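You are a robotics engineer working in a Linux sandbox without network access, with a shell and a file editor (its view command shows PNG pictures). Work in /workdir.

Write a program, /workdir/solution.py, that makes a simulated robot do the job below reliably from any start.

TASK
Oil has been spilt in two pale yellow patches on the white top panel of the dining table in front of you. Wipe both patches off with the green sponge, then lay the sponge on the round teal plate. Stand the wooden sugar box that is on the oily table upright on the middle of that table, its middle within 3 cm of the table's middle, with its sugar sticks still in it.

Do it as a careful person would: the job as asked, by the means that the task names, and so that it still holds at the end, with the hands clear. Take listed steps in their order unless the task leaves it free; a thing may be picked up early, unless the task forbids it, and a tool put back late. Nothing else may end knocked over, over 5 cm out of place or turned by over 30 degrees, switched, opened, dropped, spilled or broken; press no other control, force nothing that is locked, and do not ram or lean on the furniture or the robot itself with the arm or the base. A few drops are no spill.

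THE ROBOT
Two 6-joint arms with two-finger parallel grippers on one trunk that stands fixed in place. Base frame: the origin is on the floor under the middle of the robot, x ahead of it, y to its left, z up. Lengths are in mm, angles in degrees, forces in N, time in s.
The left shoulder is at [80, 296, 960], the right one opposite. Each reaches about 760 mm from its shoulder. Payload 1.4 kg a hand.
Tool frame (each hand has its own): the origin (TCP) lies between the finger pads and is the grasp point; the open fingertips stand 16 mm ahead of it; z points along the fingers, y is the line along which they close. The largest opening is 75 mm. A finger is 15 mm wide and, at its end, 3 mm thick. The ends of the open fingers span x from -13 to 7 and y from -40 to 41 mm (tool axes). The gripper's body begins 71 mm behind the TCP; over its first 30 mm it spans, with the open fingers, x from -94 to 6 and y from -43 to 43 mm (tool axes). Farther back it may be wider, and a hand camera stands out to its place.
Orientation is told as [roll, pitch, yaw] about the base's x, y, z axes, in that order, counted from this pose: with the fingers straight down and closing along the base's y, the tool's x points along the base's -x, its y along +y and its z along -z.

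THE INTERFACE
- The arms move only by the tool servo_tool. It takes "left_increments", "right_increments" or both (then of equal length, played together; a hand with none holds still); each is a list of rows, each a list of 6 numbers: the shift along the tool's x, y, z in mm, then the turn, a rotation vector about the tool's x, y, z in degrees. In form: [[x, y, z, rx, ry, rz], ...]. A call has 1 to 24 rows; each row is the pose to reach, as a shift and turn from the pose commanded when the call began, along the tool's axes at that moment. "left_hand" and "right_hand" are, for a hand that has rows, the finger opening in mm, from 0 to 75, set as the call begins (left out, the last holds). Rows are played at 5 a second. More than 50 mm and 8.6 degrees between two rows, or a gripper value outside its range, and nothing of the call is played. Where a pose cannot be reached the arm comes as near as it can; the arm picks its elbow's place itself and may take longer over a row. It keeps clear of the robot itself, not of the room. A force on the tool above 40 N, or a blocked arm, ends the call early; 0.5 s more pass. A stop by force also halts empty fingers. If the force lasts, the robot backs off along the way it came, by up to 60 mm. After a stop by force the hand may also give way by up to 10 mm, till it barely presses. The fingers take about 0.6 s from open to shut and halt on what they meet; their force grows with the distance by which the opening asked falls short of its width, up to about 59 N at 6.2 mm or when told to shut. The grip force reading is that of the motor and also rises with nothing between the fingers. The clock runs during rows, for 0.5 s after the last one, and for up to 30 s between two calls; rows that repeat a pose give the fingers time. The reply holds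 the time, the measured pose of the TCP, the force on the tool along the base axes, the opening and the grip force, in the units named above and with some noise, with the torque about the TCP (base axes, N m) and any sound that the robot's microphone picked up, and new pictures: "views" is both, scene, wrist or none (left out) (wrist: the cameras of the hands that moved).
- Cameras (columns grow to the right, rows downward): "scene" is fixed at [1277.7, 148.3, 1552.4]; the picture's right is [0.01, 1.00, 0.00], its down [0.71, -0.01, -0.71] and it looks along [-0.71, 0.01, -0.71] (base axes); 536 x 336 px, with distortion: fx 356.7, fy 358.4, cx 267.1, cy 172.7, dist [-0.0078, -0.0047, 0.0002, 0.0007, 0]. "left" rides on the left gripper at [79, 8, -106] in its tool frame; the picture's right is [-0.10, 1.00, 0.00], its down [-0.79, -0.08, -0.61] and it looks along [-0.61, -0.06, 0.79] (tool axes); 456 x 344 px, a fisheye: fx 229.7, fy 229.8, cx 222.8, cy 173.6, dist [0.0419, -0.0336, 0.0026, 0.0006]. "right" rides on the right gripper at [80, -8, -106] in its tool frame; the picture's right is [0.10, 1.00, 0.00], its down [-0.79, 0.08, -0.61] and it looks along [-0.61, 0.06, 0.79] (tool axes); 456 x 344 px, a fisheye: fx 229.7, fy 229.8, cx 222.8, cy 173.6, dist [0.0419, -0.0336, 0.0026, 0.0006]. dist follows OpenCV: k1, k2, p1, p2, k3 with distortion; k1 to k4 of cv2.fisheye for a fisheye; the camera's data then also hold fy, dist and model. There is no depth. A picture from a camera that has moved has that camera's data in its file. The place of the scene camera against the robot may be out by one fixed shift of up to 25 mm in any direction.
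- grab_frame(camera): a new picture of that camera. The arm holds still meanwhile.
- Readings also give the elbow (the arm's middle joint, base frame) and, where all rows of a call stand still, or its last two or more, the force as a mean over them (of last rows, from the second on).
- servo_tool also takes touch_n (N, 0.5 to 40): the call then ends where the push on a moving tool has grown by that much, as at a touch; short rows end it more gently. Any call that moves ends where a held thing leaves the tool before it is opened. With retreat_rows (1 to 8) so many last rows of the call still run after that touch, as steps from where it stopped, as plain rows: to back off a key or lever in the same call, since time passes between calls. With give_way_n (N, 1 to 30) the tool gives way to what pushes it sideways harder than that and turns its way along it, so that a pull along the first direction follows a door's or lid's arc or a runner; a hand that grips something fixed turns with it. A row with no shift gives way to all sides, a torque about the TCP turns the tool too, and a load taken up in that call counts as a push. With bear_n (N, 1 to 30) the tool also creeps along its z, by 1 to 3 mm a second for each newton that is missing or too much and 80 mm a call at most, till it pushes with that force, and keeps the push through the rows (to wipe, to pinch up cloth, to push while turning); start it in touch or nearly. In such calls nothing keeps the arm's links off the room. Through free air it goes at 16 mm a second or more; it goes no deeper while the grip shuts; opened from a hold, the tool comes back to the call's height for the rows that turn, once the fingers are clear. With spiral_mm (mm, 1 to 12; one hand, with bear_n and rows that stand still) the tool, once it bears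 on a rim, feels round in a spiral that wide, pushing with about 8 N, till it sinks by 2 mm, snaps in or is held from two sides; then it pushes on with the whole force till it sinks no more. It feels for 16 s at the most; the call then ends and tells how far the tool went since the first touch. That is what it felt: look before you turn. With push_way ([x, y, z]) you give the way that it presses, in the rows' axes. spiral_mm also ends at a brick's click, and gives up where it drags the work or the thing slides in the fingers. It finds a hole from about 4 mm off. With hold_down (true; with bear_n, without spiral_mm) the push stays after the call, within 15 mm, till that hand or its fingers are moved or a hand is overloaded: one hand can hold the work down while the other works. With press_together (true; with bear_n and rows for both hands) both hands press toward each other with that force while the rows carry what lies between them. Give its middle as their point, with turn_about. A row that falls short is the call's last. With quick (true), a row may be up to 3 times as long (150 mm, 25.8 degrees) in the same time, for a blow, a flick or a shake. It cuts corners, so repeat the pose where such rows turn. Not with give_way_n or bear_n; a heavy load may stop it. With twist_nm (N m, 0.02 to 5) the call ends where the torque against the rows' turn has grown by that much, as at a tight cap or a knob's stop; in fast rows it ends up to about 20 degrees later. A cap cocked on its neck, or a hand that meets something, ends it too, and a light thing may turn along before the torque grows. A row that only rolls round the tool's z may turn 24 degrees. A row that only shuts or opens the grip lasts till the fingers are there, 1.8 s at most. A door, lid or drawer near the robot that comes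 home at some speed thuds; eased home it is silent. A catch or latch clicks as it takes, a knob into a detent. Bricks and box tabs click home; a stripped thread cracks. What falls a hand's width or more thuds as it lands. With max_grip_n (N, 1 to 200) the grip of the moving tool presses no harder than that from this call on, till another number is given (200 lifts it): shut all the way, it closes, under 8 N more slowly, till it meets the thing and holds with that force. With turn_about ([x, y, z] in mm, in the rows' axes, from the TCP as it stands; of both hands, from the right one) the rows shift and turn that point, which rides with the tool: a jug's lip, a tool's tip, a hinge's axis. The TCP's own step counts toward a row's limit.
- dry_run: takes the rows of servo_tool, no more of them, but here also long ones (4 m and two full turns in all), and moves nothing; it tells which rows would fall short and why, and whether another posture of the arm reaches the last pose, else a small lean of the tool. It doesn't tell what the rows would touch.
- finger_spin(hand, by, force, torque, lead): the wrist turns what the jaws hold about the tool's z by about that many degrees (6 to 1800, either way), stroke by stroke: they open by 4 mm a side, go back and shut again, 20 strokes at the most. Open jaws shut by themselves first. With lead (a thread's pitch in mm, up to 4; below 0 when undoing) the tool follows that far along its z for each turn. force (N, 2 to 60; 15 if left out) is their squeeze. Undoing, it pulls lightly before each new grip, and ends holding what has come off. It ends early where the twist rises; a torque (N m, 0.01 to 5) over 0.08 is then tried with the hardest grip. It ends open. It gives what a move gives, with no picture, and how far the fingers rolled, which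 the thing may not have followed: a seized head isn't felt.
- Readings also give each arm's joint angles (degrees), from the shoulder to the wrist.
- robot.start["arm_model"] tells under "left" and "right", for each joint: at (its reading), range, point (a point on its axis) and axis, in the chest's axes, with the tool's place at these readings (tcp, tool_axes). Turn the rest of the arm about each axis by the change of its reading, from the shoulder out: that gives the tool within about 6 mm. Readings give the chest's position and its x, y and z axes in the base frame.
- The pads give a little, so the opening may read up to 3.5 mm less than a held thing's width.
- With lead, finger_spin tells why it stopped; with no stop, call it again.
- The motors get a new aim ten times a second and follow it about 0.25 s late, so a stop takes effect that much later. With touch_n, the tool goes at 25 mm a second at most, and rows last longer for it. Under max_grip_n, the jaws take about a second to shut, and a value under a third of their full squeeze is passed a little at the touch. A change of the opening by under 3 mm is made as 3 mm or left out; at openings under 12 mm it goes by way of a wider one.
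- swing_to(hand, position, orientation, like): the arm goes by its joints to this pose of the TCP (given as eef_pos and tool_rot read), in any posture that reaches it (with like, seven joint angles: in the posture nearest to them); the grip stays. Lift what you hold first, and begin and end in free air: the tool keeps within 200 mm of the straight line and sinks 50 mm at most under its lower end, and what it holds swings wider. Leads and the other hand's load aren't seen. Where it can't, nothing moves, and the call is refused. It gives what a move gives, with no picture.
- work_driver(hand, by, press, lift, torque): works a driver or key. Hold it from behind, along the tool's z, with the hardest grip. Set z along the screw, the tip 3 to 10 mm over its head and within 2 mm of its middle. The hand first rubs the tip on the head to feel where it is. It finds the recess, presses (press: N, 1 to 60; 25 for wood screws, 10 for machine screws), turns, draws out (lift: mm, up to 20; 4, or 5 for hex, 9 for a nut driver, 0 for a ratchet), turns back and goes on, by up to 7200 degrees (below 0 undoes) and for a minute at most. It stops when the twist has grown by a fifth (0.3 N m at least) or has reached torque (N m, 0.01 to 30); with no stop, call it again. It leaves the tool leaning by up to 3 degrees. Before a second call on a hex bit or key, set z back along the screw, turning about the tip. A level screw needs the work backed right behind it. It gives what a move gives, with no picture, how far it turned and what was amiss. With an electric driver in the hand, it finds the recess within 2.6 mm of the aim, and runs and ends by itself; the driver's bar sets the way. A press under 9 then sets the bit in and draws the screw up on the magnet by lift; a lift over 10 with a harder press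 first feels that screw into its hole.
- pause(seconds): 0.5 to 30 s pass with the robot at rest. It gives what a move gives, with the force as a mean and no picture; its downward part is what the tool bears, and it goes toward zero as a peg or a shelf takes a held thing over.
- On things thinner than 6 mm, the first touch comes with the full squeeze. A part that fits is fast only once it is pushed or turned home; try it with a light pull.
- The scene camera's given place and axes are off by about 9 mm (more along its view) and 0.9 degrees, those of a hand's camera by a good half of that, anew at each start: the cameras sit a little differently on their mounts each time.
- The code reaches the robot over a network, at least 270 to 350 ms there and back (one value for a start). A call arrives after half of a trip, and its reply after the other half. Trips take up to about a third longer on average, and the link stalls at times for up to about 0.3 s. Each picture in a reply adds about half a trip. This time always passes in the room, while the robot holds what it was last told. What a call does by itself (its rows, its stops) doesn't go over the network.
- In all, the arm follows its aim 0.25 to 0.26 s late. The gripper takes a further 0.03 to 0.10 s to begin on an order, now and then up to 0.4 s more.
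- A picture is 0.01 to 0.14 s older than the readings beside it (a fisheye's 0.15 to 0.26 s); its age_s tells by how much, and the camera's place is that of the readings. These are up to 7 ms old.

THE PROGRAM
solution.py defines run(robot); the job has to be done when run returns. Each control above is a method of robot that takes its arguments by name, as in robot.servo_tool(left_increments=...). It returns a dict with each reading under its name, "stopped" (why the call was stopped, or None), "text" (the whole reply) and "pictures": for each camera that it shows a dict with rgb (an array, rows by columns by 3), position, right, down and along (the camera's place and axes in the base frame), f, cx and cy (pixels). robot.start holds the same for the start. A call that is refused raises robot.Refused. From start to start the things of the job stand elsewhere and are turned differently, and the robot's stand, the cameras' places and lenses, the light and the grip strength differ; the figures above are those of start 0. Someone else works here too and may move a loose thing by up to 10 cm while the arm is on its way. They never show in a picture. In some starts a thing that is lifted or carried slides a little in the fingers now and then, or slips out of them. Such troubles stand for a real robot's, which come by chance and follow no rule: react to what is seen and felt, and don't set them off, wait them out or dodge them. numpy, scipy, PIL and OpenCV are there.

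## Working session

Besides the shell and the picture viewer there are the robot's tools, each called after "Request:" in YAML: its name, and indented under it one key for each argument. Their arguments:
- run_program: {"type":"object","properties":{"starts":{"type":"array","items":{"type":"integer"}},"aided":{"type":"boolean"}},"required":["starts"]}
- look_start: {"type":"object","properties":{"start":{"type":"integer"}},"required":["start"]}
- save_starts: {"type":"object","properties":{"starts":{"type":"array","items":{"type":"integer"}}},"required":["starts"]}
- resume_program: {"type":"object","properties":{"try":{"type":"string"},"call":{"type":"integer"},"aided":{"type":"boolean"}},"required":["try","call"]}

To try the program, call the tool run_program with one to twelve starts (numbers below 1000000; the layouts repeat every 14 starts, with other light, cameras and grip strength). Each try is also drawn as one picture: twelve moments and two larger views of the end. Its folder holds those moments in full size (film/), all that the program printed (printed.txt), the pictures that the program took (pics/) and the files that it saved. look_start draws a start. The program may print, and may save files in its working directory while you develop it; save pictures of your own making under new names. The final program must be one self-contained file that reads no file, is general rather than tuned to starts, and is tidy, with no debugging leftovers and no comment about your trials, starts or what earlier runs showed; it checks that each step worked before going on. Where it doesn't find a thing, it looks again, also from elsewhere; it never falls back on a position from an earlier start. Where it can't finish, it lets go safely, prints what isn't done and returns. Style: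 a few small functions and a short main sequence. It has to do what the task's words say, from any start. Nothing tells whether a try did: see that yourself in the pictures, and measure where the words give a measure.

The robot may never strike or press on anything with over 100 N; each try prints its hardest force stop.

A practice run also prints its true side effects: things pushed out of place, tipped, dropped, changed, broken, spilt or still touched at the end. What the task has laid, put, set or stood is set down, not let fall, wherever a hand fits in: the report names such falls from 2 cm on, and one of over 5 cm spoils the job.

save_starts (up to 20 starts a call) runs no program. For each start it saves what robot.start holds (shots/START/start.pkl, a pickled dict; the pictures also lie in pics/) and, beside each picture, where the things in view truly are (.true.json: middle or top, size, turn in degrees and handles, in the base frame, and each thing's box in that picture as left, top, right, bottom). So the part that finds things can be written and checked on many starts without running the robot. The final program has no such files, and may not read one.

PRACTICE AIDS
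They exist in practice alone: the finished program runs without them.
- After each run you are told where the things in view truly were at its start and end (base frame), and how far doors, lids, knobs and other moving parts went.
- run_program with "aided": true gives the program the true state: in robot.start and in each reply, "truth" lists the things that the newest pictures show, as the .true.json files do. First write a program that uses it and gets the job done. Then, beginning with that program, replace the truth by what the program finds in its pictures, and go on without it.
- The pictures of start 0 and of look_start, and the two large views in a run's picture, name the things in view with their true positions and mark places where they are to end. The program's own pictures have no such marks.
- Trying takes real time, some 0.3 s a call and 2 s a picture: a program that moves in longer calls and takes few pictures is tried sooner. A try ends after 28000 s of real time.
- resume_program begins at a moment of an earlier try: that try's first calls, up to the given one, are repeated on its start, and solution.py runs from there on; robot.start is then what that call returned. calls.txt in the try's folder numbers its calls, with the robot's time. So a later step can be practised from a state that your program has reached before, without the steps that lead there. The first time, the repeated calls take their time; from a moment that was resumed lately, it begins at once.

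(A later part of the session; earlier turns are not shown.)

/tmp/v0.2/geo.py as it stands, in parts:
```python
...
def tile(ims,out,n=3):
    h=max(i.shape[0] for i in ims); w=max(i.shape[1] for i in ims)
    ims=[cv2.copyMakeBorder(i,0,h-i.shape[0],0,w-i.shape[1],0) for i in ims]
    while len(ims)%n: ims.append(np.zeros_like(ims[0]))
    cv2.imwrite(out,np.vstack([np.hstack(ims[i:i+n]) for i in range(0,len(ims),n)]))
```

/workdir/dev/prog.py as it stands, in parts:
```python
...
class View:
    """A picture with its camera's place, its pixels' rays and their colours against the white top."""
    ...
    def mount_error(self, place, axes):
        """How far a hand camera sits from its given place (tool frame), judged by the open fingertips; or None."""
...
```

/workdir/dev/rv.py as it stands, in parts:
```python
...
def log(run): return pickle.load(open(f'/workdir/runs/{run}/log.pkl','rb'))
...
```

```bash
cd /workdir; cut -c1-220 runs/013_start45/printed.txt | head -48; echo ......; grep -n -B14 -A16 "does not find" runs/013_start54/printed.txt | cut -c1-220
```

```text
    mount left [-6.8 -3.4  6. ]
## oil_gone
    [1] scene  sponge [ 495 -145    1] 0.97 plate [402 148  -2] 0.77 box [677 274   0] 0.96 table [651.4  45.   -0.2]
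    oil scene [array([642., -65.]), array([492., -16.])]
## oil_gone -> False
## wipe_oil
    [2] scene  sponge [ 495 -145    1] 0.97 plate [402 148  -2] 0.79 box [677 274   0] 0.96 table [651.4  45.   -0.2]
  3 t3.9 l n7 [286.2 398.1 980.1] [0.2, 0.4, 0.2] F[-4.5, -3.6, -2.9] gap 75.0 0.0N   
  4 t7.0 r n11 [ 465.8 -156.3  903. ] [0.2, -10.2, 19.9] F[-9.0, -4.5, -1.9] gap 75.0 0.0N   
  5 t8.1 r n1 [ 465.8 -156.1  903.2] [0.2, -10.2, 19.9] F[-6.0, -2.0, -1.2] gap 75.0 0.0N  {'views': 'both'} 
    [5] scene  sponge [ 495 -145    1] 0.97 plate [400 152   1] 0.77 box [677 274   0] 0.96 table [651.4  45.   -0.2]
    [5] wrist sponge [ 499.  -152.5  754.2   -0.5] score 0.95
    offset right [ 3.7 -7.7  4.2]
  6 t11.0 r n6 [ 479.3 -144.1  813.4] [-0.3, -37.3, 0.1] F[5.1, 0.9, -1.0] gap 75.0 0.1N   
  7 t12.0 r n1 [ 478.3 -144.2  812.8] [-0.4, -37.3, 0.2] F[3.4, -0.2, -0.9] gap 75.0 0.0N  {'views': 'both'} 
    [7] scene  sponge [ 496 -145    1] 0.96 plate [400 151  -1] 0.75 box [676 274   0] 0.95 table [651.4  45.   -0.2]
    [7] wrist sponge [ 493.2 -145.9  749.7   -0.1] score 0.87
    offset right [ 1.4 -8.9  4. ]
  8 t14.0 r n1 [ 477.  -144.6  817.2] [-0.1, -37.6, -0.2] F[3.7, 1.6, -2.2] gap 75.0 0.1N   
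  9 t15.4 r n3 [ 485.6 -142.5  800.4] [0.6, -39.2, -0.6] F[0.4, -0.3, 2.1] gap 75.0 0.2N   
  10 t16.5 r n1 [ 483.4 -144.9  790.1] [0.0, -38.1, -0.4] F[-1.5, 0.6, 1.6] gap 75.0 0.1N   
  11 t18.0 r n3 [ 484.1 -147.2  775.1] [-0.6, -37.3, 0.3] F[-4.4, -1.6, 2.1] gap 75.0 0.0N   
  12 t19.1 r n1 [ 489.6 -144.9  777.3] [0.0, -38.2, 0.0] F[-0.4, 1.0, 0.8] gap 75.0 0.0N   
  13 t25.7 r n8 [ 494.7 -142.6  780.4] [0.6, -39.4, -0.3] F[-2.2, -0.2, 2.2] gap 21.6 9.6N 0 {'max_grip_n': 15} 
    [14] scene  sponge [ 499 -145    1] 0.71 plate [400 152   0] 0.76 box [677 274   0] 0.96 table [651.4  45.   -0.2]
## wipe
  15 t28.8 r n3 [ 491.9 -144.   791.2] [-0.6, -37.3, 0.2] F[0.0, -0.7, -0.7] gap 12.3 5.2N   
Setback: the sponge slipped out of the fingers
## let_go
  16 t31.2 r n6 [ 490.3 -143.9  790.2] [-0.6, -36.8, 0.2] F[-1.3, 0.3, -1.1] gap 75.0 0.0N 75  
  17 t33.1 r n5 [ 488.8 -145.4  835.9] [-0.1, -37.6, -0.1] F[2.7, 1.7, -2.6] gap 75.0 0.1N   
  18 t34.8 r n4 [ 488.2 -144.6  914.6] [-0.2, -37.6, 0.1] F[-0.5, -0.4, -3.1] gap 75.0 0.0N   
  19 t37.4 r n9 [ 288.1 -387.8  979.4] [0.5, -1.3, -0.4] F[-5.9, 3.0, -3.0] gap 75.0 0.1N   
## oil_gone
## oil_gone -> False
## wipe_oil
    [20] scene  sponge [ 495 -120   -9] 0.97 plate [400 151  -4] 0.79 box [677 274   0] 0.95 table [651.4  45.   -0.2]
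  21 t41.2 r n10 [ 465.8 -134.5  902.4] [0.3, -10.0, 22.0] F[-9.0, -5.7, -3.1] gap 75.0 0.0N   
  22 t42.3 r n1 [ 465.9 -134.4  902.6] [0.3, -10.0, 22.0] F[-6.2, -2.6, -0.9] gap 75.0 0.0N  {'views': 'both'} 
    [22] scene  sponge [ 495 -120   -9] 0.97 plate [400 152   1] 0.77 box [677 274   0] 0.96 table [651.4  45.   -0.2]
    mount right [1.7 4.  6. ]
    [22] wrist sponge [ 494.4 -118.6  750.4  -10.6] score 0.96
    offset right [ 0.9 -7.4  4.4]
  23 t45.6 r n8 [ 480.7 -115.8  818.4] [-0.1, -37.9, -10.0] F[2.3, -0.4, 2.4] gap 75.0 0.0N   
  24 t46.6 r n1 [ 480.6 -115.7  818.4] [-0.1, -37.8, -10.0] F[2.5, 1.4, 1.0] gap 75.0 0.1N  {'views': 'both'} 
    [24] scene  sponge [ 495 -120   -9] 0.97 plate [394 145   4] 0.70 box [677 274   0] 0.96 table [651.4  45.   -0.2]
    [24] wrist sponge [ 497.  -117.   745.1  -10.2] score 0.89
    offset right [ 2.8 -4.1 -0.5]
......
99-  73 t132.3 r n15 [ 291.4 -397.3  981.2] [0.6, -0.8, -0.5] F[-1.9, 0.7, -1.6] gap 74.8 0.2N   
100-## sponge_laid
101-    [74] scene  sponge [373 179  55] 0.95 plate [393 174   0] 0.90 box [642 181   0] 0.93 table [605.2  40.6   0.2]
102-    [75] scene  sponge [373 178  54] 0.95 plate [393 174   2] 0.90 box [643 181   0] 0.91 table [605.2  40.6   0.2]
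103-## sponge_laid -> True
104-## box_centred
105-    [76] scene  sponge [373 179  56] 0.96 plate [393 174   1] 0.89 box [642 181   0] 0.94 table [605.2  40.6   0.2]
106-## box_centred -> False
107-## centre_box
108-  77 t137.6 l n11 [522.6 216.8 910.8] [0.9, -11.7, -14.1] F[-11.2, 2.8, -2.6] gap 75.0 0.1N   
109-  78 t138.6 l n1 [530.3 214.9 905.7] [0.9, -13.2, -14.1] F[-11.7, 3.7, -5.0] gap 75.0 0.2N  {'views': 'both'} 
110-    [78] scene  sponge [375 177  54] 0.88 plate [392 174   2] 0.88 box [642 181   0] 0.92 table [605.2  40.6   0.2]
111-    [78] wrist box [670.6 186.2 753.5 -10.7] score 0.55
112-    offset left [ 17.4 -30.7   1.9]
113:Setback: the hand's camera does not find the box
114-## let_go
115-  79 t142.2 l n9 [267.  431.9 991. ] [0.1, 2.5, -0.1] F[4.8, 0.8, 2.7] gap 75.0 0.1N   
116-## box_centred
117-    [80] scene  sponge [372 178  56] 0.96 plate [393 174   0] 0.90 box [642 181   0] 0.92 table [605.2  40.6   0.2]
118-## box_centred -> False
119-## centre_box
120-  81 t145.8 l n10 [518.9 213.7 904.1] [0.1, -11.2, -14.0] F[-2.9, 1.1, -1.0] gap 75.0 0.1N   
121-  82 t146.8 l n1 [515.3 214.6 902.3] [0.2, -10.3, -14.0] F[-12.6, 2.4, -3.0] gap 75.0 0.0N  {'views': 'both'} 
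122-    [82] scene  sponge [374 178  54] 0.93 plate [393 174   1] 0.87 box [642 181   0] 0.92 table [605.2  40.6   0.2]
123-    mount left [-3.9 -3.4  0.4]
124-    [82] wrist box [656.1 188.9 752.6  -3.5] score 0.75
125-    offset left [ 32.  -23.2   4.5]
126-  83 t149.7 l n6 [603.8 229.9 819.1] [0.0, -32.7, -4.1] F[-0.5, 0.0, 0.0] gap 75.0 0.1N   
127-  84 t150.8 l n1 [602.  236.1 821.5] [0.2, -33.3, -3.6] F[0.7, -0.4, -0.4] gap 75.0 0.0N   
128-  85 t151.8 l n1 [603.3 237.7 827.4] [0.2, -33.8, -3.4] F[2.7, -1.1, -2.2] gap 75.0 0.1N   
129-  86 t152.8 l n1 [603.3 237.7 827.4] [0.2, -33.8, -3.4] F[2.6, 0.1, -1.6] gap 75.0 0.1N  {'views': 'both'} 
```

```bash
cd /workdir; for r in runs/01[23]*; do echo $r $(grep -c "mount left" $r/printed.txt) $(grep -c "mount right" $r/printed.txt) views $(grep -c "offset left" $r/printed.txt) $(grep -c "offset right" $r/printed.txt); grep -E "mount|offset|max_grip" $r/printed.txt | sed -E 's/ +/ /g' | cut -c1-140; done | head -230; cat dev/rv.py dev/t_show.py
```

```text
runs/012_start2 2 1 views 5 2
 mount left [4.3 2.9 0.4]
 mount right [-5.4 1.9 5. ]
 offset right [2.5 0.2 3.8]
 offset right [-0.5 0.3 6.8]
 14 t25.7 r n8 [453. -60.4 780.4] [0.3, -34.6, 4.4] F[-0.3, 0.8, 2.5] gap 27.3 10.2N 0 {'max_grip_n': 15} 
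 offset left [-16.5 1.5 -0.5]
 mount left [5.3 2.8 0.2]
 offset left [ -7.7 -10.4 3.3]
 offset left [-5.2 -7.8 7.3]
 86 t153.5 l n8 [424.7 -30.5 777.8] [-0.2, -10.2, 2.1] F[-1.0, 1.0, 1.7] gap 32.5 9.1N 0 {'max_grip_n': 15} 
 offset left [-5.6 4.7 2.5]
 offset left [-5.6 4.7 2.5]
 109 t196.9 l n8 [683.7 236. 791.4] [-1.6, -39.1, 3.0] F[-6.1, 0.3, 2.3] gap 5.6 57.1N 0 {'max_grip_n': 200} 
runs/012_start4 2 1 views 3 2
 mount left [-2.9 1.7 0.5]
 mount right [1.1 5.4 2. ]
 offset right [-24.2 4.5 2.7]
 offset right [-23.4 2.5 0.4]
 14 t26.9 r n8 [ 469.6 -200.5 779.8] [0.8, -39.2, -1.4] F[-0.6, -0.1, 2.6] gap 27.2 9.4N 0 {'max_grip_n': 15} 
 offset left [-4. -7.2 0.1]
 mount left [-2.9 2.2 -0.4]
 offset left [-22.4 -2.6 -3.2]
 offset left [-22.4 -2.6 -3.2]
 88 t159.6 l n8 [690.3 192.6 786.8] [0.1, -38.4, -0.3] F[4.0, -1.2, 2.1] gap 5.8 52.1N 0 {'max_grip_n': 200} 
runs/012_start5 1 0 views 3 2
 mount left [-2.8 -1.2 3.6]
 offset right [ 9. -6.9 5.6]
 offset right [ 3.9 -8.3 10.5]
 14 t26.3 r n8 [ 438.7 -139.1 777.4] [0.1, -30.2, -0.8] F[-1.8, -0.9, 1.7] gap 28.7 9.7N 0 {'max_grip_n': 15} 
 offset left [ 6.1 -11. 0.5]
 offset left [ -1.9 -12.5 -1.1]
 offset left [ -1.9 -12.5 -1.1]
 86 t155.3 l n8 [592.2 251.7 787.6] [0.0, -29.9, -0.5] F[-0.9, -0.8, 1.6] gap 5.6 51.8N 0 {'max_grip_n': 200} 
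runs/012_start6 1 1 views 3 2
 mount left [-0.9 -4.2 -1.7]
 mount right [4.1 1.7 2.1]
 offset right [-4.7 1.7 5.3]
 offset right [-11.5 0.5 8.9]
 14 t24.6 r n8 [ 399.7 -194. 778.5] [0.2, -19.9, -1.2] F[-0.9, -0.4, 3.0] gap 31.0 9.2N 0 {'max_grip_n': 15} 
 offset left [-27.8 8.8 0.5]
 offset left [-9.1 -2.1 -0.8]
 offset left [-2.1 -1.7 -0.3]
 85 t153.6 l n8 [539. 193.4 790.3] [-1.8, -25.6, 6.6] F[-0.1, 0.2, 2.7] gap 5.8 59.7N 0 {'max_grip_n': 200} 
runs/012_start7 2 1 views 3 2
 mount left [-0.6 -1.3 -0.3]
 mount right [-3. -2. 4.8]
 offset right [ -8.2 -10.2 1.9]
 offset right [ -6.7 -11.2 2.8]
 13 t23.5 r n8 [ 401.6 -139.7 777.7] [0.3, -20.7, -3.4] F[-0.7, 1.1, 2.6] gap 29.8 9.3N 0 {'max_grip_n': 15} 
 offset left [-8.6 -3. -0.3]
 mount left [-0.5 -1.4 -0.3]
 offset left [-9.5 -5.6 -2.4]
 offset left [-9.5 -5.6 -2.4]
 88 t153.7 l n8 [657.6 227.5 787.1] [-0.1, -34.2, -0.4] F[-3.9, -0.1, -0.2] gap 5.4 58.0N 0 {'max_grip_n': 200} 
runs/012_start8 2 2 views 3 2
 mount left [ 4.1 -1.2 -1.5]
 mount right [-4.1 4.3 4.6]
 offset right [-9.4 -5.9 2.5]
 mount right [-3.7 3.9 5. ]
 offset right [-10.1 -4.1 1.4]
 13 t24.8 r n8 [452.4 -95.1 777.7] [-0.1, -38.3, -0.2] F[0.6, 0.7, 2.3] gap 31.6 9.4N 0 {'max_grip_n': 15} 
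 offset left [-16.3 -5.4 -1.3]
 mount left [ 4.4 -1.1 -2.1]
 offset left [-13.1 -4. -2.9]
 offset left [-13.1 -4. -2.9]
 87 t162.6 l n8 [664.8 300.8 788.4] [-0.7, -34.1, 0.2] F[-1.6, -0.8, 2.0] gap 5.6 57.6N 0 {'max_grip_n': 200} 
runs/013_start10 2 2 views 5 4
 mount left [ 4.6 -1.4 -2.9]
 offset right [ 2.7 -0.7 3.5]
 offset right [ 5.4 -5.9 4.3]
 15 t28.0 r n8 [ 439.3 -146. 780.7] [-0.6, -30.9, 1.4] F[-2.8, 0.0, 2.6] gap 6.5 11.0N 0 {'max_grip_n': 15} 
 mount right [ 5.2 -2.5 6.2]
 offset right [ 0.7 -6.4 3.7]
 mount right [ 5.2 -2.6 7.4]
 offset right [ 3.4 -8.4 -3.2]
 30 t58.8 r n8 [ 445.8 -141.6 779.3] [0.5, -30.5, -0.4] F[0.9, 0.1, 2.9] gap 28.3 9.3N 0 {'max_grip_n': 15} 
 offset left [ 2.8 -3.5 -0.5]
 mount left [ 4.4 -1.6 -3.1]
 offset left [ 0.3 -1.8 2.6]
 offset left [ 3.4 -3. 5.8]
 100 t186.5 l n8 [423.9 -28.9 777.7] [0.2, -10.1, -1.5] F[-0.8, 0.6, 3.9] gap 31.9 9.0N 0 {'max_grip_n': 15} 
 offset left [ 5.8 -4.6 0.8]
 offset left [ 5.8 -4.6 0.8]
 126 t232.2 l n8 [610.4 267.7 787.5] [-0.4, -30.4, 0.7] F[-1.7, 0.6, 1.8] gap 5.5 53.0N 0 {'max_grip_n': 200} 
runs/013_start11 3 2 views 5 2
 mount left [3.5 5.9 0.7]
 mount right [-3. -1.4 -0.5]
 offset right [-15.1 7. 3.8]
 mount right [-2.6 -1.2 -0.5]
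 offset right [-18.3 8.5 7.1]
 14 t24.9 r n8 [400.8 -71.6 779.9] [0.1, -38.5, 9.7] F[-1.8, -1.8, 1.6] gap 30.7 9.4N 0 {'max_grip_n': 15} 
 offset left [-11.7 -14.1 -0.4]
 mount left [3.9 6.5 1. ]
 offset left [-24.3 -17.4 5.6]
 offset left [-26.8 -16.5 9. ]
 91 t162.4 l n8 [426.1 -28. 777. ] [0.2, -9.7, 0.2] F[-0.7, -0.2, 2.1] gap 33.3 8.7N 0 {'max_grip_n': 15} 
 mount left [ 3.9 6.1 -0.4]
 offset left [-4.8 -9.4 10.9]
 offset left [-10.2 -3.5 5.6]
 117 t208.7 l n8 [642.8 219.6 789. ] [-0.4, -38.1, -0.9] F[-3.0, 0.5, 2.7] gap 5.6 59.0N 0 {'max_grip_n': 200} 
runs/013_start12 1 1 views 3 2
 mount left [-2.5 2.2 5.7]
 mount right [-11.9 -2. 8.9]
 offset right [-6.8 -8.1 2.1]
 offset right [ -5. -11.2 -0. ]
 13 t23.9 r n8 [ 449.7 -139.5 778.9] [0.1, -30.6, 2.9] F[-0.4, -0.6, 0.6] gap 29.0 9.0N 0 {'max_grip_n': 15} 
 offset left [ 19.4 -43.4 2.8]
 offset left [ 5.3 -23.9 4.7]
 offset left [ 8.3 -18.6 8.8]
 91 t154.5 l n8 [634. 242.5 784.8] [-0.4, -34.1, -2.5] F[3.9, -0.5, 1.8] gap 5.7 55.8N 0 {'max_grip_n': 200} 
runs/013_start14 2 2 views 5 2
 mount left [2.8 3.4 3.2]
 mount right [-0.6 7. 4.7]
 mount right [-0.8 6.6 4.6]
 offset right [1.2 5.3 4.9]
 offset right [-4.5 12.7 9.6]
 15 t27.7 r n8 [330. -65.1 777.1] [-0.2, -34.0, 7.3] F[-0.2, 0.7, 2.5] gap 33.8 9.9N 0 {'max_grip_n': 15} 
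 offset left [-2.9 -3.1 -0.3]
 mount left [2.6 3.1 3.2]
 offset left [-3.7 -3.7 4.5]
 offset left [-5.6 -5.7 7.1]
 90 t166.3 l n8 [423.6 -30. 777.9] [0.3, -9.8, 3.5] F[0.8, -2.0, 3.5] gap 33.4 8.7N 0 {'max_grip_n': 15} 
 offset left [-1.5 -2.8 2.1]
 offset left [ 0.6 -0.6 -1. ]
 116 t213.1 l n8 [606.7 276.4 786.9] [-0.1, -24.7, 0.9] F[-2.5, 0.8, 1.2] gap 5.5 59.7N 0 {'max_grip_n': 200} 
runs/013_start15 0 1 views 3 2
 mount right [3.2 2.5 6.4]
 offset right [ 7.3 24.8 4. ]
 offset right [ 4.6 26.5 5.6]
 16 t28.4 r n8 [ 439.3 -170.2 778.9] [0.3, -30.8, -1.4] F[0.7, -0.4, 1.7] gap 31.3 9.2N 0 {'max_grip_n': 15} 
 offset left [-2.3 14.4 1. ]
 offset left [3.1 9.2 2.2]
 offset left [3.1 9.2 2.2]
 87 t160.3 l n8 [582.6 198.6 786.2] [0.0, -30.4, 0.7] F[-2.0, 1.2, 0.8] gap 5.5 58.2N 0 {'max_grip_n': 200} 
runs/013_start26 2 1 views 3 2
 mount left [ 4.1 -4.9 -4. ]
 mount right [-2. -1.2 8.5]
 offset right [ 7. 13.6 1.7]
 offset right [ 8.1 11.5 -0.8]
 12 t24.6 r n8 [ 435.6 -160.7 777.7] [0.4, -30.6, 3.2] F[-2.2, 0.0, 2.1] gap 30.0 9.8N 0 {'max_grip_n': 15} 
 offset left [ 30.7 -17.8 1.9]
 offset left [39.9 -3.6 11. ]
 mount left [-8.7 -1.2 9.3]
 offset left [27.8 7. 9.6]
 86 t161.0 l n8 [622.8 220.4 786.1] [0.4, -38.1, -2.6] F[-5.1, 0.2, 1.4] gap 5.6 55.8N 0 {'max_grip_n': 200} 
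runs/013_start28 2 2 views 5 2
 mount left [ 8.1 4.4 -0.2]
 mount right [ 5.9 -3.1 -0.3]
 mount right [ 6.5 -2.9 -0.1]
 offset right [-3.9 3.9 5.7]
 offset right [-8.1 9.9 9.8]
 14 t25.6 r n8 [334. -63.8 776.7] [-0.3, -34.2, 7.9] F[-0.1, 0.0, 3.7] gap 33.9 9.1N 0 {'max_grip_n': 15} 
 offset left [-11. 0.4 -0.4]
 mount left [ 7.7 4.6 -0.3]
 offset left [-10.5 -3.9 4. ]
 offset left [-8.9 -4.2 7.5]
 86 t157.0 l n8 [418.5 -31.1 777.1] [0.2, -4.8, 2.6] F[0.0, -0.8, 2.5] gap 33.0 9.9N 0 {'max_grip_n': 15} 
 offset left [-8.5 -2.2 2. ]
 offset left [-8.5 -2.2 2. ]
 115 t206.4 l n8 [614.7 273.6 786.2] [-0.2, -25.3, 0.3] F[1.0, -1.4, 0.7] gap 5.4 59.3N 0 {'max_grip_n': 200} 
runs/013_start38 3 2 views 5 2
 mount left [ 0.5 6.1 -3.7]
 mount right [-7.1 -1.9 5.7]
 offset right [3.7 8.3 0.4]
 mount right [-7.2 -2.2 5.9]
 offset right [ 7.5 5.8 -3.6]
 13 t26.1 r n8 [ 436.6 -157.5 780. ] [0.5, -30.7, 1.2] F[-1.1, 0.1, 2.9] gap 27.5 8.8N 0 {'max_grip_n': 15} 
 offset left [ 5.5 16. -0.9]
 mount left [-0.1 6.3 -3.9]
 offset left [ 2.8 12.1 1.8]
 offset left [ 8.5 12. 5.3]
 81 t155.9 l n8 [418.8 -26.5 780.3] [-0.3, -5.2, -3.4] F[-3.3, 2.4, 2.7] gap 32.4 9.6N 0 {'max_grip_n': 15} 
 mount left [-0. 5.8 -3.8]
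 offset left [ 8.1 11.8 0.7]
 offset left [ 8.1 11.8 0.7]
 107 t204.2 l n8 [612. 251.8 789.2] [-0.6, -30.6, 0.2] F[-1.0, -0.2, 2.4] gap 5.6 53.1N 0 {'max_grip_n': 200} 
runs/013_start45 1 1 views 3 4
 mount left [-6.8 -3.4 6. ]
 offset right [ 3.7 -7.7 4.2]
 offset right [ 1.4 -8.9 4. ]
 13 t25.7 r n8 [ 494.7 -142.6 780.4] [0.6, -39.4, -0.3] F[-2.2, -0.2, 2.2] gap 21.6 9.6N 0 {'max_grip_n': 15} 
 mount right [1.7 4. 6. ]
 offset right [ 0.9 -7.4 4.4]
 offset right [ 2.8 -4.1 -0.5]
 30 t60.8 r n8 [ 492.9 -116.9 781.6] [0.7, -39.1, -10.7] F[-2.6, -1.0, 3.2] gap 26.6 9.6N 0 {'max_grip_n': 15} 
 offset left [-3.3 -6.5 -1.3]
 offset left [-0.4 -3. -1.9]
 offset left [-0.4 -3. -1.9]
 109 t199.9 l n8 [648.8 324.9 786.9] [-0.4, -38.4, 0.3] F[-2.6, 0.3, 2.3] gap 5.6 55.7N 0 {'max_grip_n': 200} 
runs/013_start52 3 2 views 5 2
 mount left [ 1.2 3.3 -0.7]
 mount right [ 0.8 -4.3 1.5]
 offset right [ 2.2 -9.8 0.6]
 mount right [ 0.6 -4.7 1.7]
 offset right [ 5.6 -11.2 -3.9]
 11 t22.8 r n8 [ 435.5 -142.3 777.1] [0.2, -30.4, 1.5] F[-1.8, -0.6, 2.6] gap 31.0 9.2N 0 {'max_grip_n': 15} 
 offset left [-0. -5.4 -1.6]
 mount left [ 1.4 3.2 -0.6]
 offset left [ 0. -5.4 1.4]
 offset left [ 3.9 -5.8 5.1]
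 81 t150.4 l n8 [424. -27.2 778.1] [-0.2, -10.4, -1.4] F[3.9, -3.6, 2.4] gap 32.3 9.4N 0 {'max_grip_n': 15} 
 mount left [ 1.4 3.2 -0.7]
 offset left [ 3.5 -8.1 0.3]
 offset left [ 3.5 -8.1 0.3]
 105 t195.3 l n8 [611.1 269.9 787.9] [-0.2, -30.0, 0.6] F[-6.5, 0.2, 1.8] gap 5.8 53.0N 0 {'max_grip_n': 200} 
runs/013_start54 2 1 views 4 2
 mount left [-4.2 -3.1 0.3]
 mount right [-5.2 -0.5 1.3]
 offset right [-7.2 1.7 1.5]
 offset right [-5. -0.3 -0.4]
 14 t25.6 r n8 [ 451.3 -149. 780.2] [0.4, -30.7, 3.1] F[-2.8, -0.9, 2.2] gap 27.4 9.8N 0 {'max_grip_n': 15} 
 offset left [ 17.4 -30.7 1.9]
 offset left [ 17.4 -30.7 1.9]
 mount left [-3.9 -3.4 0.4]
 offset left [ 32. -23.2 4.5]
 offset left [ 6.9 -8.1 8.9]
 92 t163.0 l n8 [616.8 235.3 788. ] [0.4, -34.1, -2.4] F[-5.4, 0.1, 1.3] gap 5.5 56.6N 0 {'max_grip_n': 200} 
runs/013_start9 1 1 views 3 2
 mount left [-6.7 3.1 8.7]
 mount right [0.1 0.5 6.8]
 offset right [6.3 9.3 2.5]
 offset right [ 3.6 11.1 3.1]
 15 t26.2 r n8 [ 438. -160.7 778.2] [0.3, -30.5, -2.1] F[-0.5, 0.0, 2.2] gap 29.3 9.4N 0 {'max_grip_n': 15} 
 offset left [17.4 0.7 0.2]
 offset left [ 3.4 9.9 -0.6]
 offset left [ 3.4 9.9 -0.6]
 89 t155.2 l n8 [603.5 165.5 788.8] [-0.4, -30.2, 0.7] F[-3.2, 0.1, 0.5] gap 5.7 55.3N 0 {'max_grip_n': 200} 
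from geo import *
import prog
COL={'sponge':(0,255,0),'plate':(255,255,0),'box':(0,128,255),'mug':(255,0,0),'oil':(0,255,255)}
def log(run): return pickle.load(open(f'/workdir/runs/{run}/log.pkl','rb'))
def table_of(run):
    s=int(run.split('start')[1])%14; return np.r_[truth(s)['first dining table']['top'],0]
def wrist(L,i,table):
    n,k,r=L[i]; side=[c for c in r['pictures'] if c!='scene'][0]
    t=np.array(r[side+'_eef_pos']); R=rpy(*r[side+'_tool_rot']); ms=[]
    for n2,k2,r2 in L[:i+1]:
        if side in r2.get('pictures',{}) and r2.get(side+'_finger_gap',0)>74 and n2!='start':
            m=prog.View(r2['pictures'][side]).mount_error(np.array(r2[side+'_eef_pos']),rpy(*r2[side+'_tool_rot']))
            if m is not None: ms.append(m); break
    v=prog.View(r['pictures'][side]); v.eye=v.eye+R@np.median(ms or [np.zeros(3)],axis=0); v.lever,v.doubt=t-v.eye,(4,2.5,2.5)
    for b in prog.gripper_parts(r[side+'_finger_gap']): v.hidden|=v.covered_by(b@R.T+t)
    v.classify(table); v.raw=r['pictures'][side]['rgb'][:,:,::-1].copy(); return v
def show(v,things={},masks=True):
    im=v.rgb[:,:,::-1].clip(0,255).astype(np.uint8).copy()
    if masks:
        for k,c in COL.items():
            if k in v.masks: m=v.masks[k]&~v.hidden; im[m]=(im[m]*.4+np.array(c)*.6).astype(np.uint8)
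    for k,p in things.items():
        if p is None: continue
        m=v.covered_by(prog.corners(k,p)); im[m&~prog.morph(m,cv2.MORPH_ERODE,3)]=(0,0,255)
    m=v.hidden; im[m&~prog.morph(m,cv2.MORPH_ERODE,3)]=(255,0,255)
    return im
from rv import *
import sys
ims=[]
for a in sys.argv[2:]:
    run,ii=a.split(':'); L=log(run)
    for i in map(int,ii.split(',')):
        v=wrist(L,i,table_of(run)); sc,p=v.find(sys.argv[1]); print(run,i,round(sc,2),None if p is None else p.round(1))
        im=show(v,{sys.argv[1]:p}); cv2.putText(im,f'{run} {i} {sc:.2f}',(5,20),0,0.6,(0,0,255),2); ims+=[v.raw,im]
tile(ims,'z.png',4)
```

```bash
cd /workdir/dev; cat > t_mount.py <<'EOF'
from rv import *
import sys,glob,os
ims=[];n=0;ok=0
for d in sorted(glob.glob('../runs/01[23]*')):
    run=os.path.basename(d); L=log(run)
    for i,(nm,k,r) in enumerate(L):
        for side in ('left','right'):
            if side in r.get('pictures',{}) and r.get(side+'_finger_gap',0)>74:
                t=np.array(r[side+'_eef_pos']); R=rpy(*r[side+'_tool_rot'])
                v=prog.View(r['pictures'][side]); m=v.mount_error(t,R); n+=1; ok+=m is not None
                print(run,i,side,round(t[2]),None if m is None else m.round(1))
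                if m is None and t[2]>860:
                    im=r['pictures'][side]['rgb'][130:230,120:330,::-1].copy(); im=cv2.resize(im,None,fx=2,fy=2,interpolation=cv2.INTER_CUBIC)
                    cv2.putText(im,f'{run} {i} {side}',(5,20),0,0.6,(0,0,255),2); ims.append(im)
print(n,ok,len(ims))
tile(ims[:32],'z.png',4)
EOF
python t_mount.py | tail -150 | awk '{printf "%s | ", $0; if (NR%3==0) print ""}'
```

```text
012_start2 0 left 961 [4.3 2.9 0.4] | 012_start2 0 right 962 [-5.4  1.9  5. ] | 012_start2 5 right 903 None | 
012_start2 8 right 820 None | 012_start2 61 left 969 None | 012_start2 78 left 904 [5.3 2.8 0.2] | 
012_start2 80 left 822 None | 012_start2 101 left 915 None | 012_start2 104 left 830 None | 
012_start4 0 left 1019 [-2.9  1.7  0.5] | 012_start4 0 right 990 None | 012_start4 5 right 903 [1.1 5.4 2. ] | 
012_start4 8 right 821 None | 012_start4 58 left 966 None | 012_start4 75 left 904 [-2.9  2.2 -0.4] | 
012_start4 78 left 824 None | 012_start5 0 left 962 [-2.8 -1.2  3.6] | 012_start5 0 right 960 None | 
012_start5 5 right 902 None | 012_start5 7 right 823 None | 012_start5 61 left 966 None | 
012_start5 78 left 907 None | 012_start5 81 left 826 None | 012_start6 0 left 962 [-0.9 -4.2 -1.7] | 
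012_start6 0 right 965 None | 012_start6 5 right 906 [4.1 1.7 2.1] | 012_start6 7 right 823 None | 
012_start6 59 left 966 None | 012_start6 77 left 904 None | 012_start6 80 left 831 None | 
012_start7 0 left 962 [-0.6 -1.3 -0.3] | 012_start7 0 right 962 None | 012_start7 5 right 904 [-3.  -2.   4.8] | 
012_start7 7 right 821 None | 012_start7 58 left 966 None | 012_start7 75 left 910 [-0.5 -1.4 -0.3] | 
012_start7 77 left 826 None | 012_start8 0 left 961 [ 4.1 -1.2 -1.5] | 012_start8 0 right 961 None | 
012_start8 5 right 902 [-4.1  4.3  4.6] | 012_start8 7 right 821 [-3.7  3.9  5. ] | 012_start8 61 left 967 None | 
012_start8 79 left 904 [ 4.4 -1.1 -2.1] | 012_start8 81 left 830 None | 013_start10 0 left 962 [ 4.6 -1.4 -2.9] | 
013_start10 0 right 960 None | 013_start10 5 right 901 None | 013_start10 8 right 818 None | 
013_start10 22 right 905 [ 5.2 -2.5  6.2] | 013_start10 24 right 820 [ 5.2 -2.6  7.4] | 013_start10 77 left 970 None | 
013_start10 94 left 904 [ 4.4 -1.6 -3.1] | 013_start10 96 left 824 None | 013_start10 116 left 911 None | 
013_start10 120 left 828 None | 013_start11 0 left 961 [3.5 5.9 0.7] | 013_start11 0 right 962 None | 
013_start11 5 right 906 [-3.  -1.4 -0.5] | 013_start11 7 right 819 [-2.6 -1.2 -0.5] | 013_start11 61 left 965 None | 
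013_start11 78 left 908 [3.9 6.5 1. ] | 013_start11 80 left 824 None | 013_start11 106 left 912 [ 3.9  6.1 -0.4] | 
013_start11 108 left 841 None | 013_start12 0 left 963 [-2.5  2.2  5.7] | 013_start12 0 right 959 None | 
013_start12 5 right 902 [-11.9  -2.    8.9] | 013_start12 7 right 817 None | 013_start12 60 left 964 None | 
013_start12 77 left 901 None | 013_start12 79 left 837 None | 013_start14 0 left 962 [2.8 3.4 3.2] | 
013_start14 0 right 998 [-0.6  7.   4.7] | 013_start14 5 right 905 [-0.8  6.6  4.6] | 013_start14 7 right 822 None | 
013_start14 63 left 971 None | 013_start14 80 left 908 [2.6 3.1 3.2] | 013_start14 82 left 822 None | 
013_start14 105 left 916 None | 013_start14 108 left 828 None | 013_start15 0 left 962 None | 
013_start15 0 right 960 None | 013_start15 5 right 901 [3.2 2.5 6.4] | 013_start15 8 right 818 None | 
013_start15 61 left 966 None | 013_start15 78 left 906 None | 013_start15 81 left 829 None | 
013_start26 0 left 1000 [ 4.1 -4.9 -4. ] | 013_start26 0 right 960 None | 013_start26 5 right 904 [-2.  -1.2  8.5] | 
013_start26 7 right 822 None | 013_start26 59 left 966 None | 013_start26 77 left 910 None | 
013_start26 79 left 841 [-8.7 -1.2  9.3] | 013_start28 0 left 961 [ 8.1  4.4 -0.2] | 013_start28 0 right 990 [ 5.9 -3.1 -0.3] | 
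013_start28 5 right 898 [ 6.5 -2.9 -0.1] | 013_start28 8 right 824 None | 013_start28 62 left 968 None | 
013_start28 79 left 903 [ 7.7  4.6 -0.3] | 013_start28 81 left 824 None | 013_start28 102 left 919 None | 
013_start28 106 left 832 None | 013_start38 0 left 962 [ 0.5  6.1 -3.7] | 013_start38 0 right 960 None | 
013_start38 5 right 901 [-7.1 -1.9  5.7] | 013_start38 8 right 818 [-7.2 -2.2  5.9] | 013_start38 58 left 967 None | 
013_start38 75 left 901 [-0.1  6.3 -3.9] | 013_start38 77 left 821 None | 013_start38 96 left 918 [-0.   5.8 -3.8] | 
013_start38 100 left 832 None | 013_start45 0 left 1009 [-6.8 -3.4  6. ] | 013_start45 0 right 961 None | 
013_start45 5 right 903 None | 013_start45 7 right 817 None | 013_start45 22 right 907 [1.7 4.  6. ] | 
013_start45 24 right 823 None | 013_start45 82 left 964 None | 013_start45 100 left 904 None | 
013_start45 102 left 826 None | 013_start52 0 left 961 [ 1.2  3.3 -0.7] | 013_start52 0 right 960 None | 
013_start52 5 right 902 [ 0.8 -4.3  1.5] | 013_start52 7 right 819 [ 0.6 -4.7  1.7] | 013_start52 56 left 969 None | 
013_start52 73 left 902 [ 1.4  3.2 -0.6] | 013_start52 75 left 823 None | 013_start52 96 left 910 [ 1.4  3.2 -0.7] | 
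013_start52 99 left 825 None | 013_start54 0 left 1005 [-4.2 -3.1  0.3] | 013_start54 0 right 960 None | 
013_start54 5 right 902 [-5.2 -0.5  1.3] | 013_start54 7 right 818 None | 013_start54 61 left 964 None | 
013_start54 78 left 908 None | 013_start54 82 left 904 [-3.9 -3.4  0.4] | 013_start54 86 left 832 None | 
013_start9 0 left 1024 [-6.7  3.1  8.7] | 013_start9 0 right 960 None | 013_start9 5 right 904 [0.1 0.5 6.8] | 
013_start9 8 right 818 None | 013_start9 61 left 969 None | 013_start9 78 left 905 None | 
013_start9 80 left 822 None | 145 56 50 | 
```

View /workdir/dev/z.png

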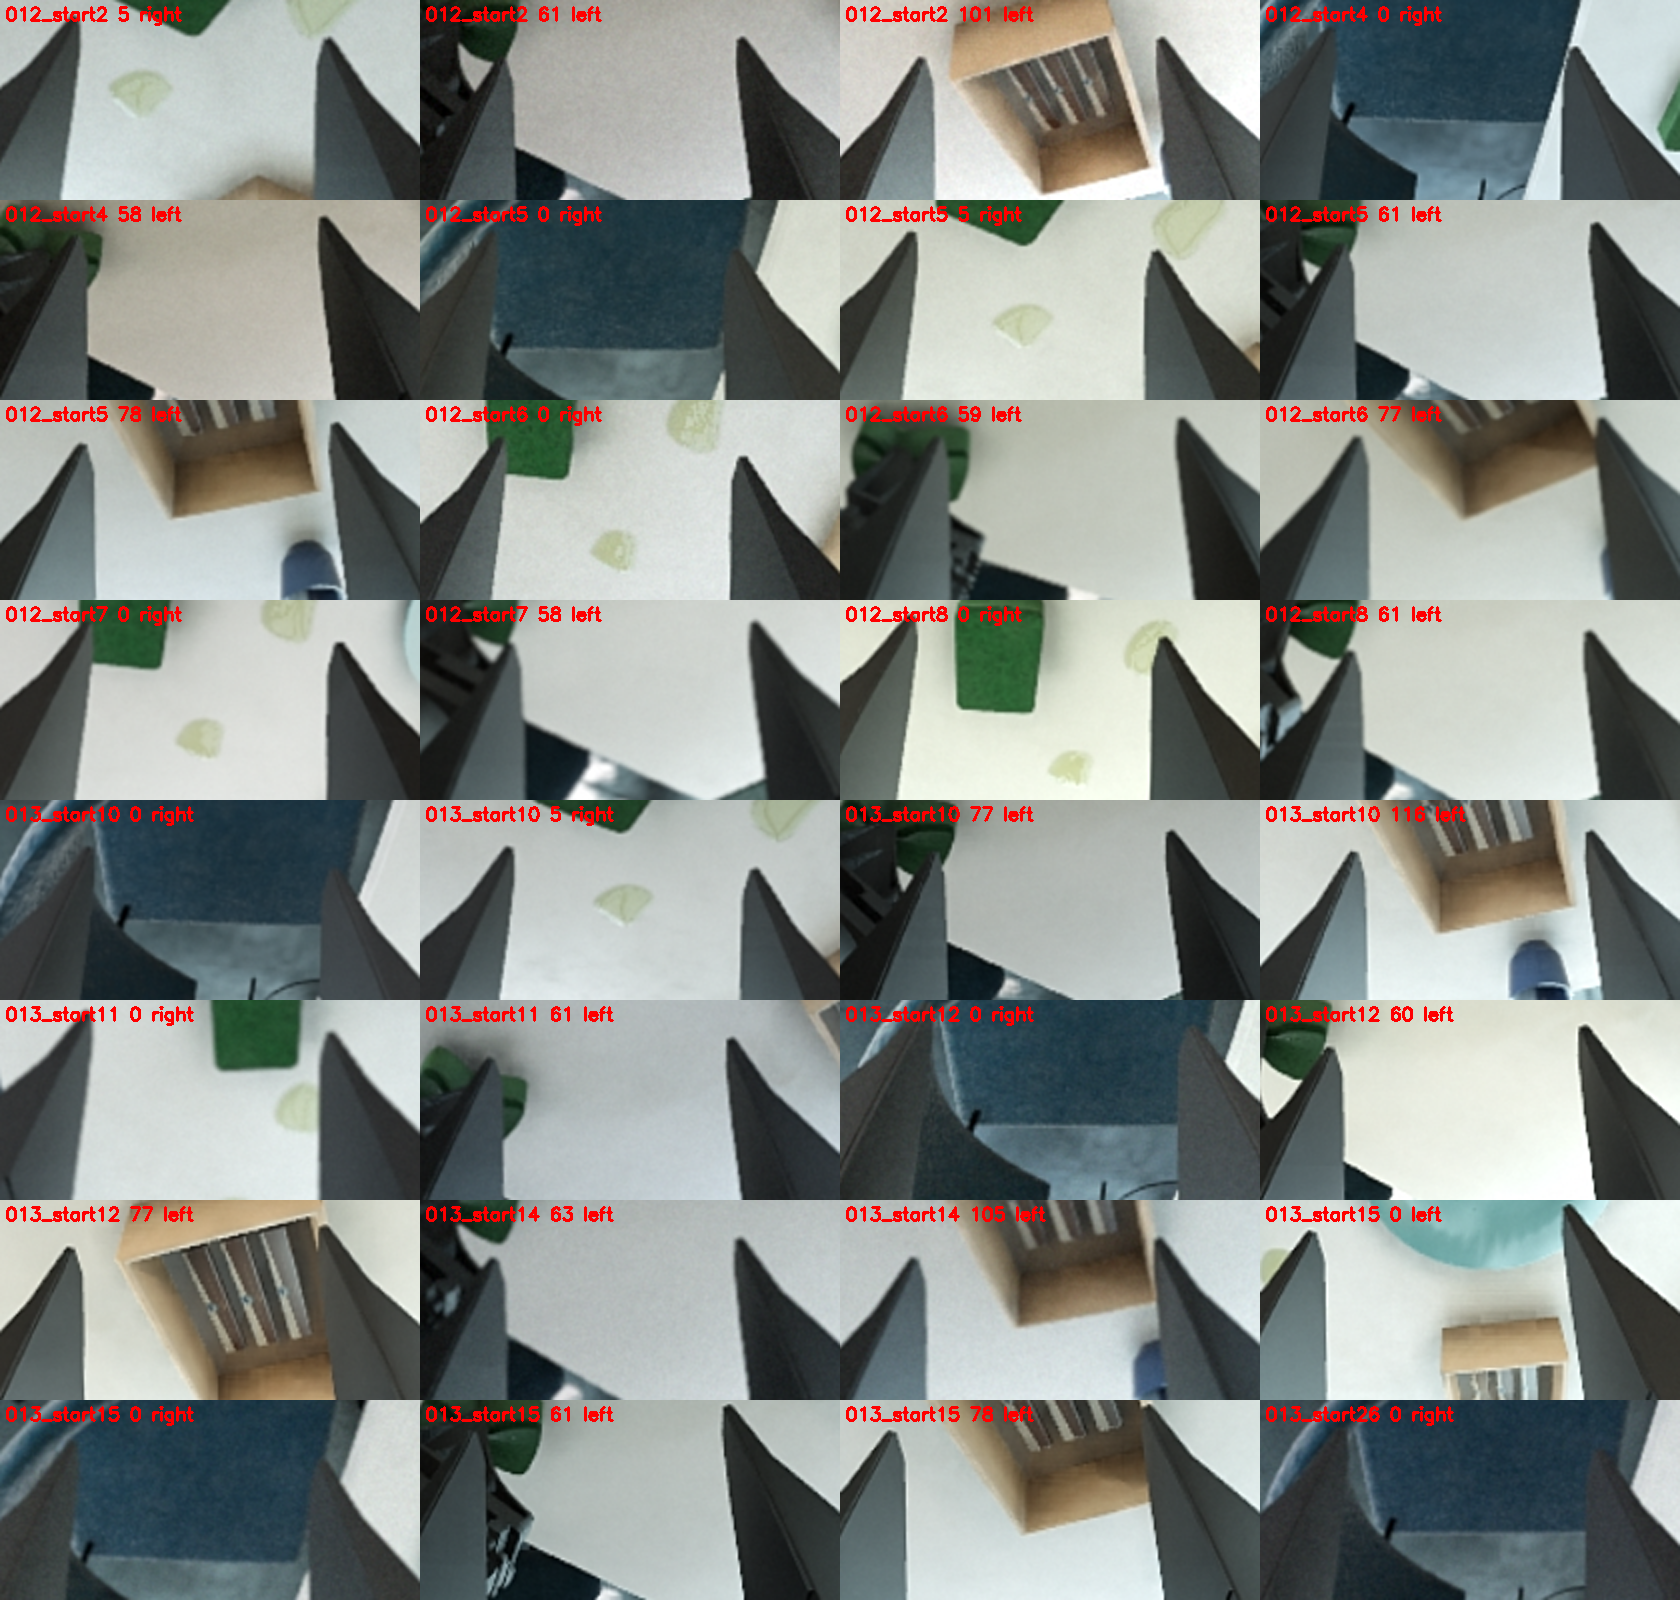

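```bash
cd /workdir/dev; python t_show.py box 013_start54:78,82,86 013_start26:77,79 013_start12:77,79 013_start11:108
```

```text
013_start54 78 0.61 [689.  152.1 751.8  -4. ]
013_start54 82 0.75 [674.2 157.6 752.7  -3.5]
013_start54 86 0.8 [649.4 173.4 755.5  -2.7]
013_start26 77 0.79 [682.2 162.7 752.1  -3.4]
013_start26 79 0.84 [669.  176.7 753.3  -2.4]
013_start12 77 0.97 [644.1 165.4 756.6  -0.8]
013_start12 79 0.83 [643.9 170.5 759.6  -2.8]
013_start11 108 0.88 [681.4 164.4 754.1  -1.4]
```

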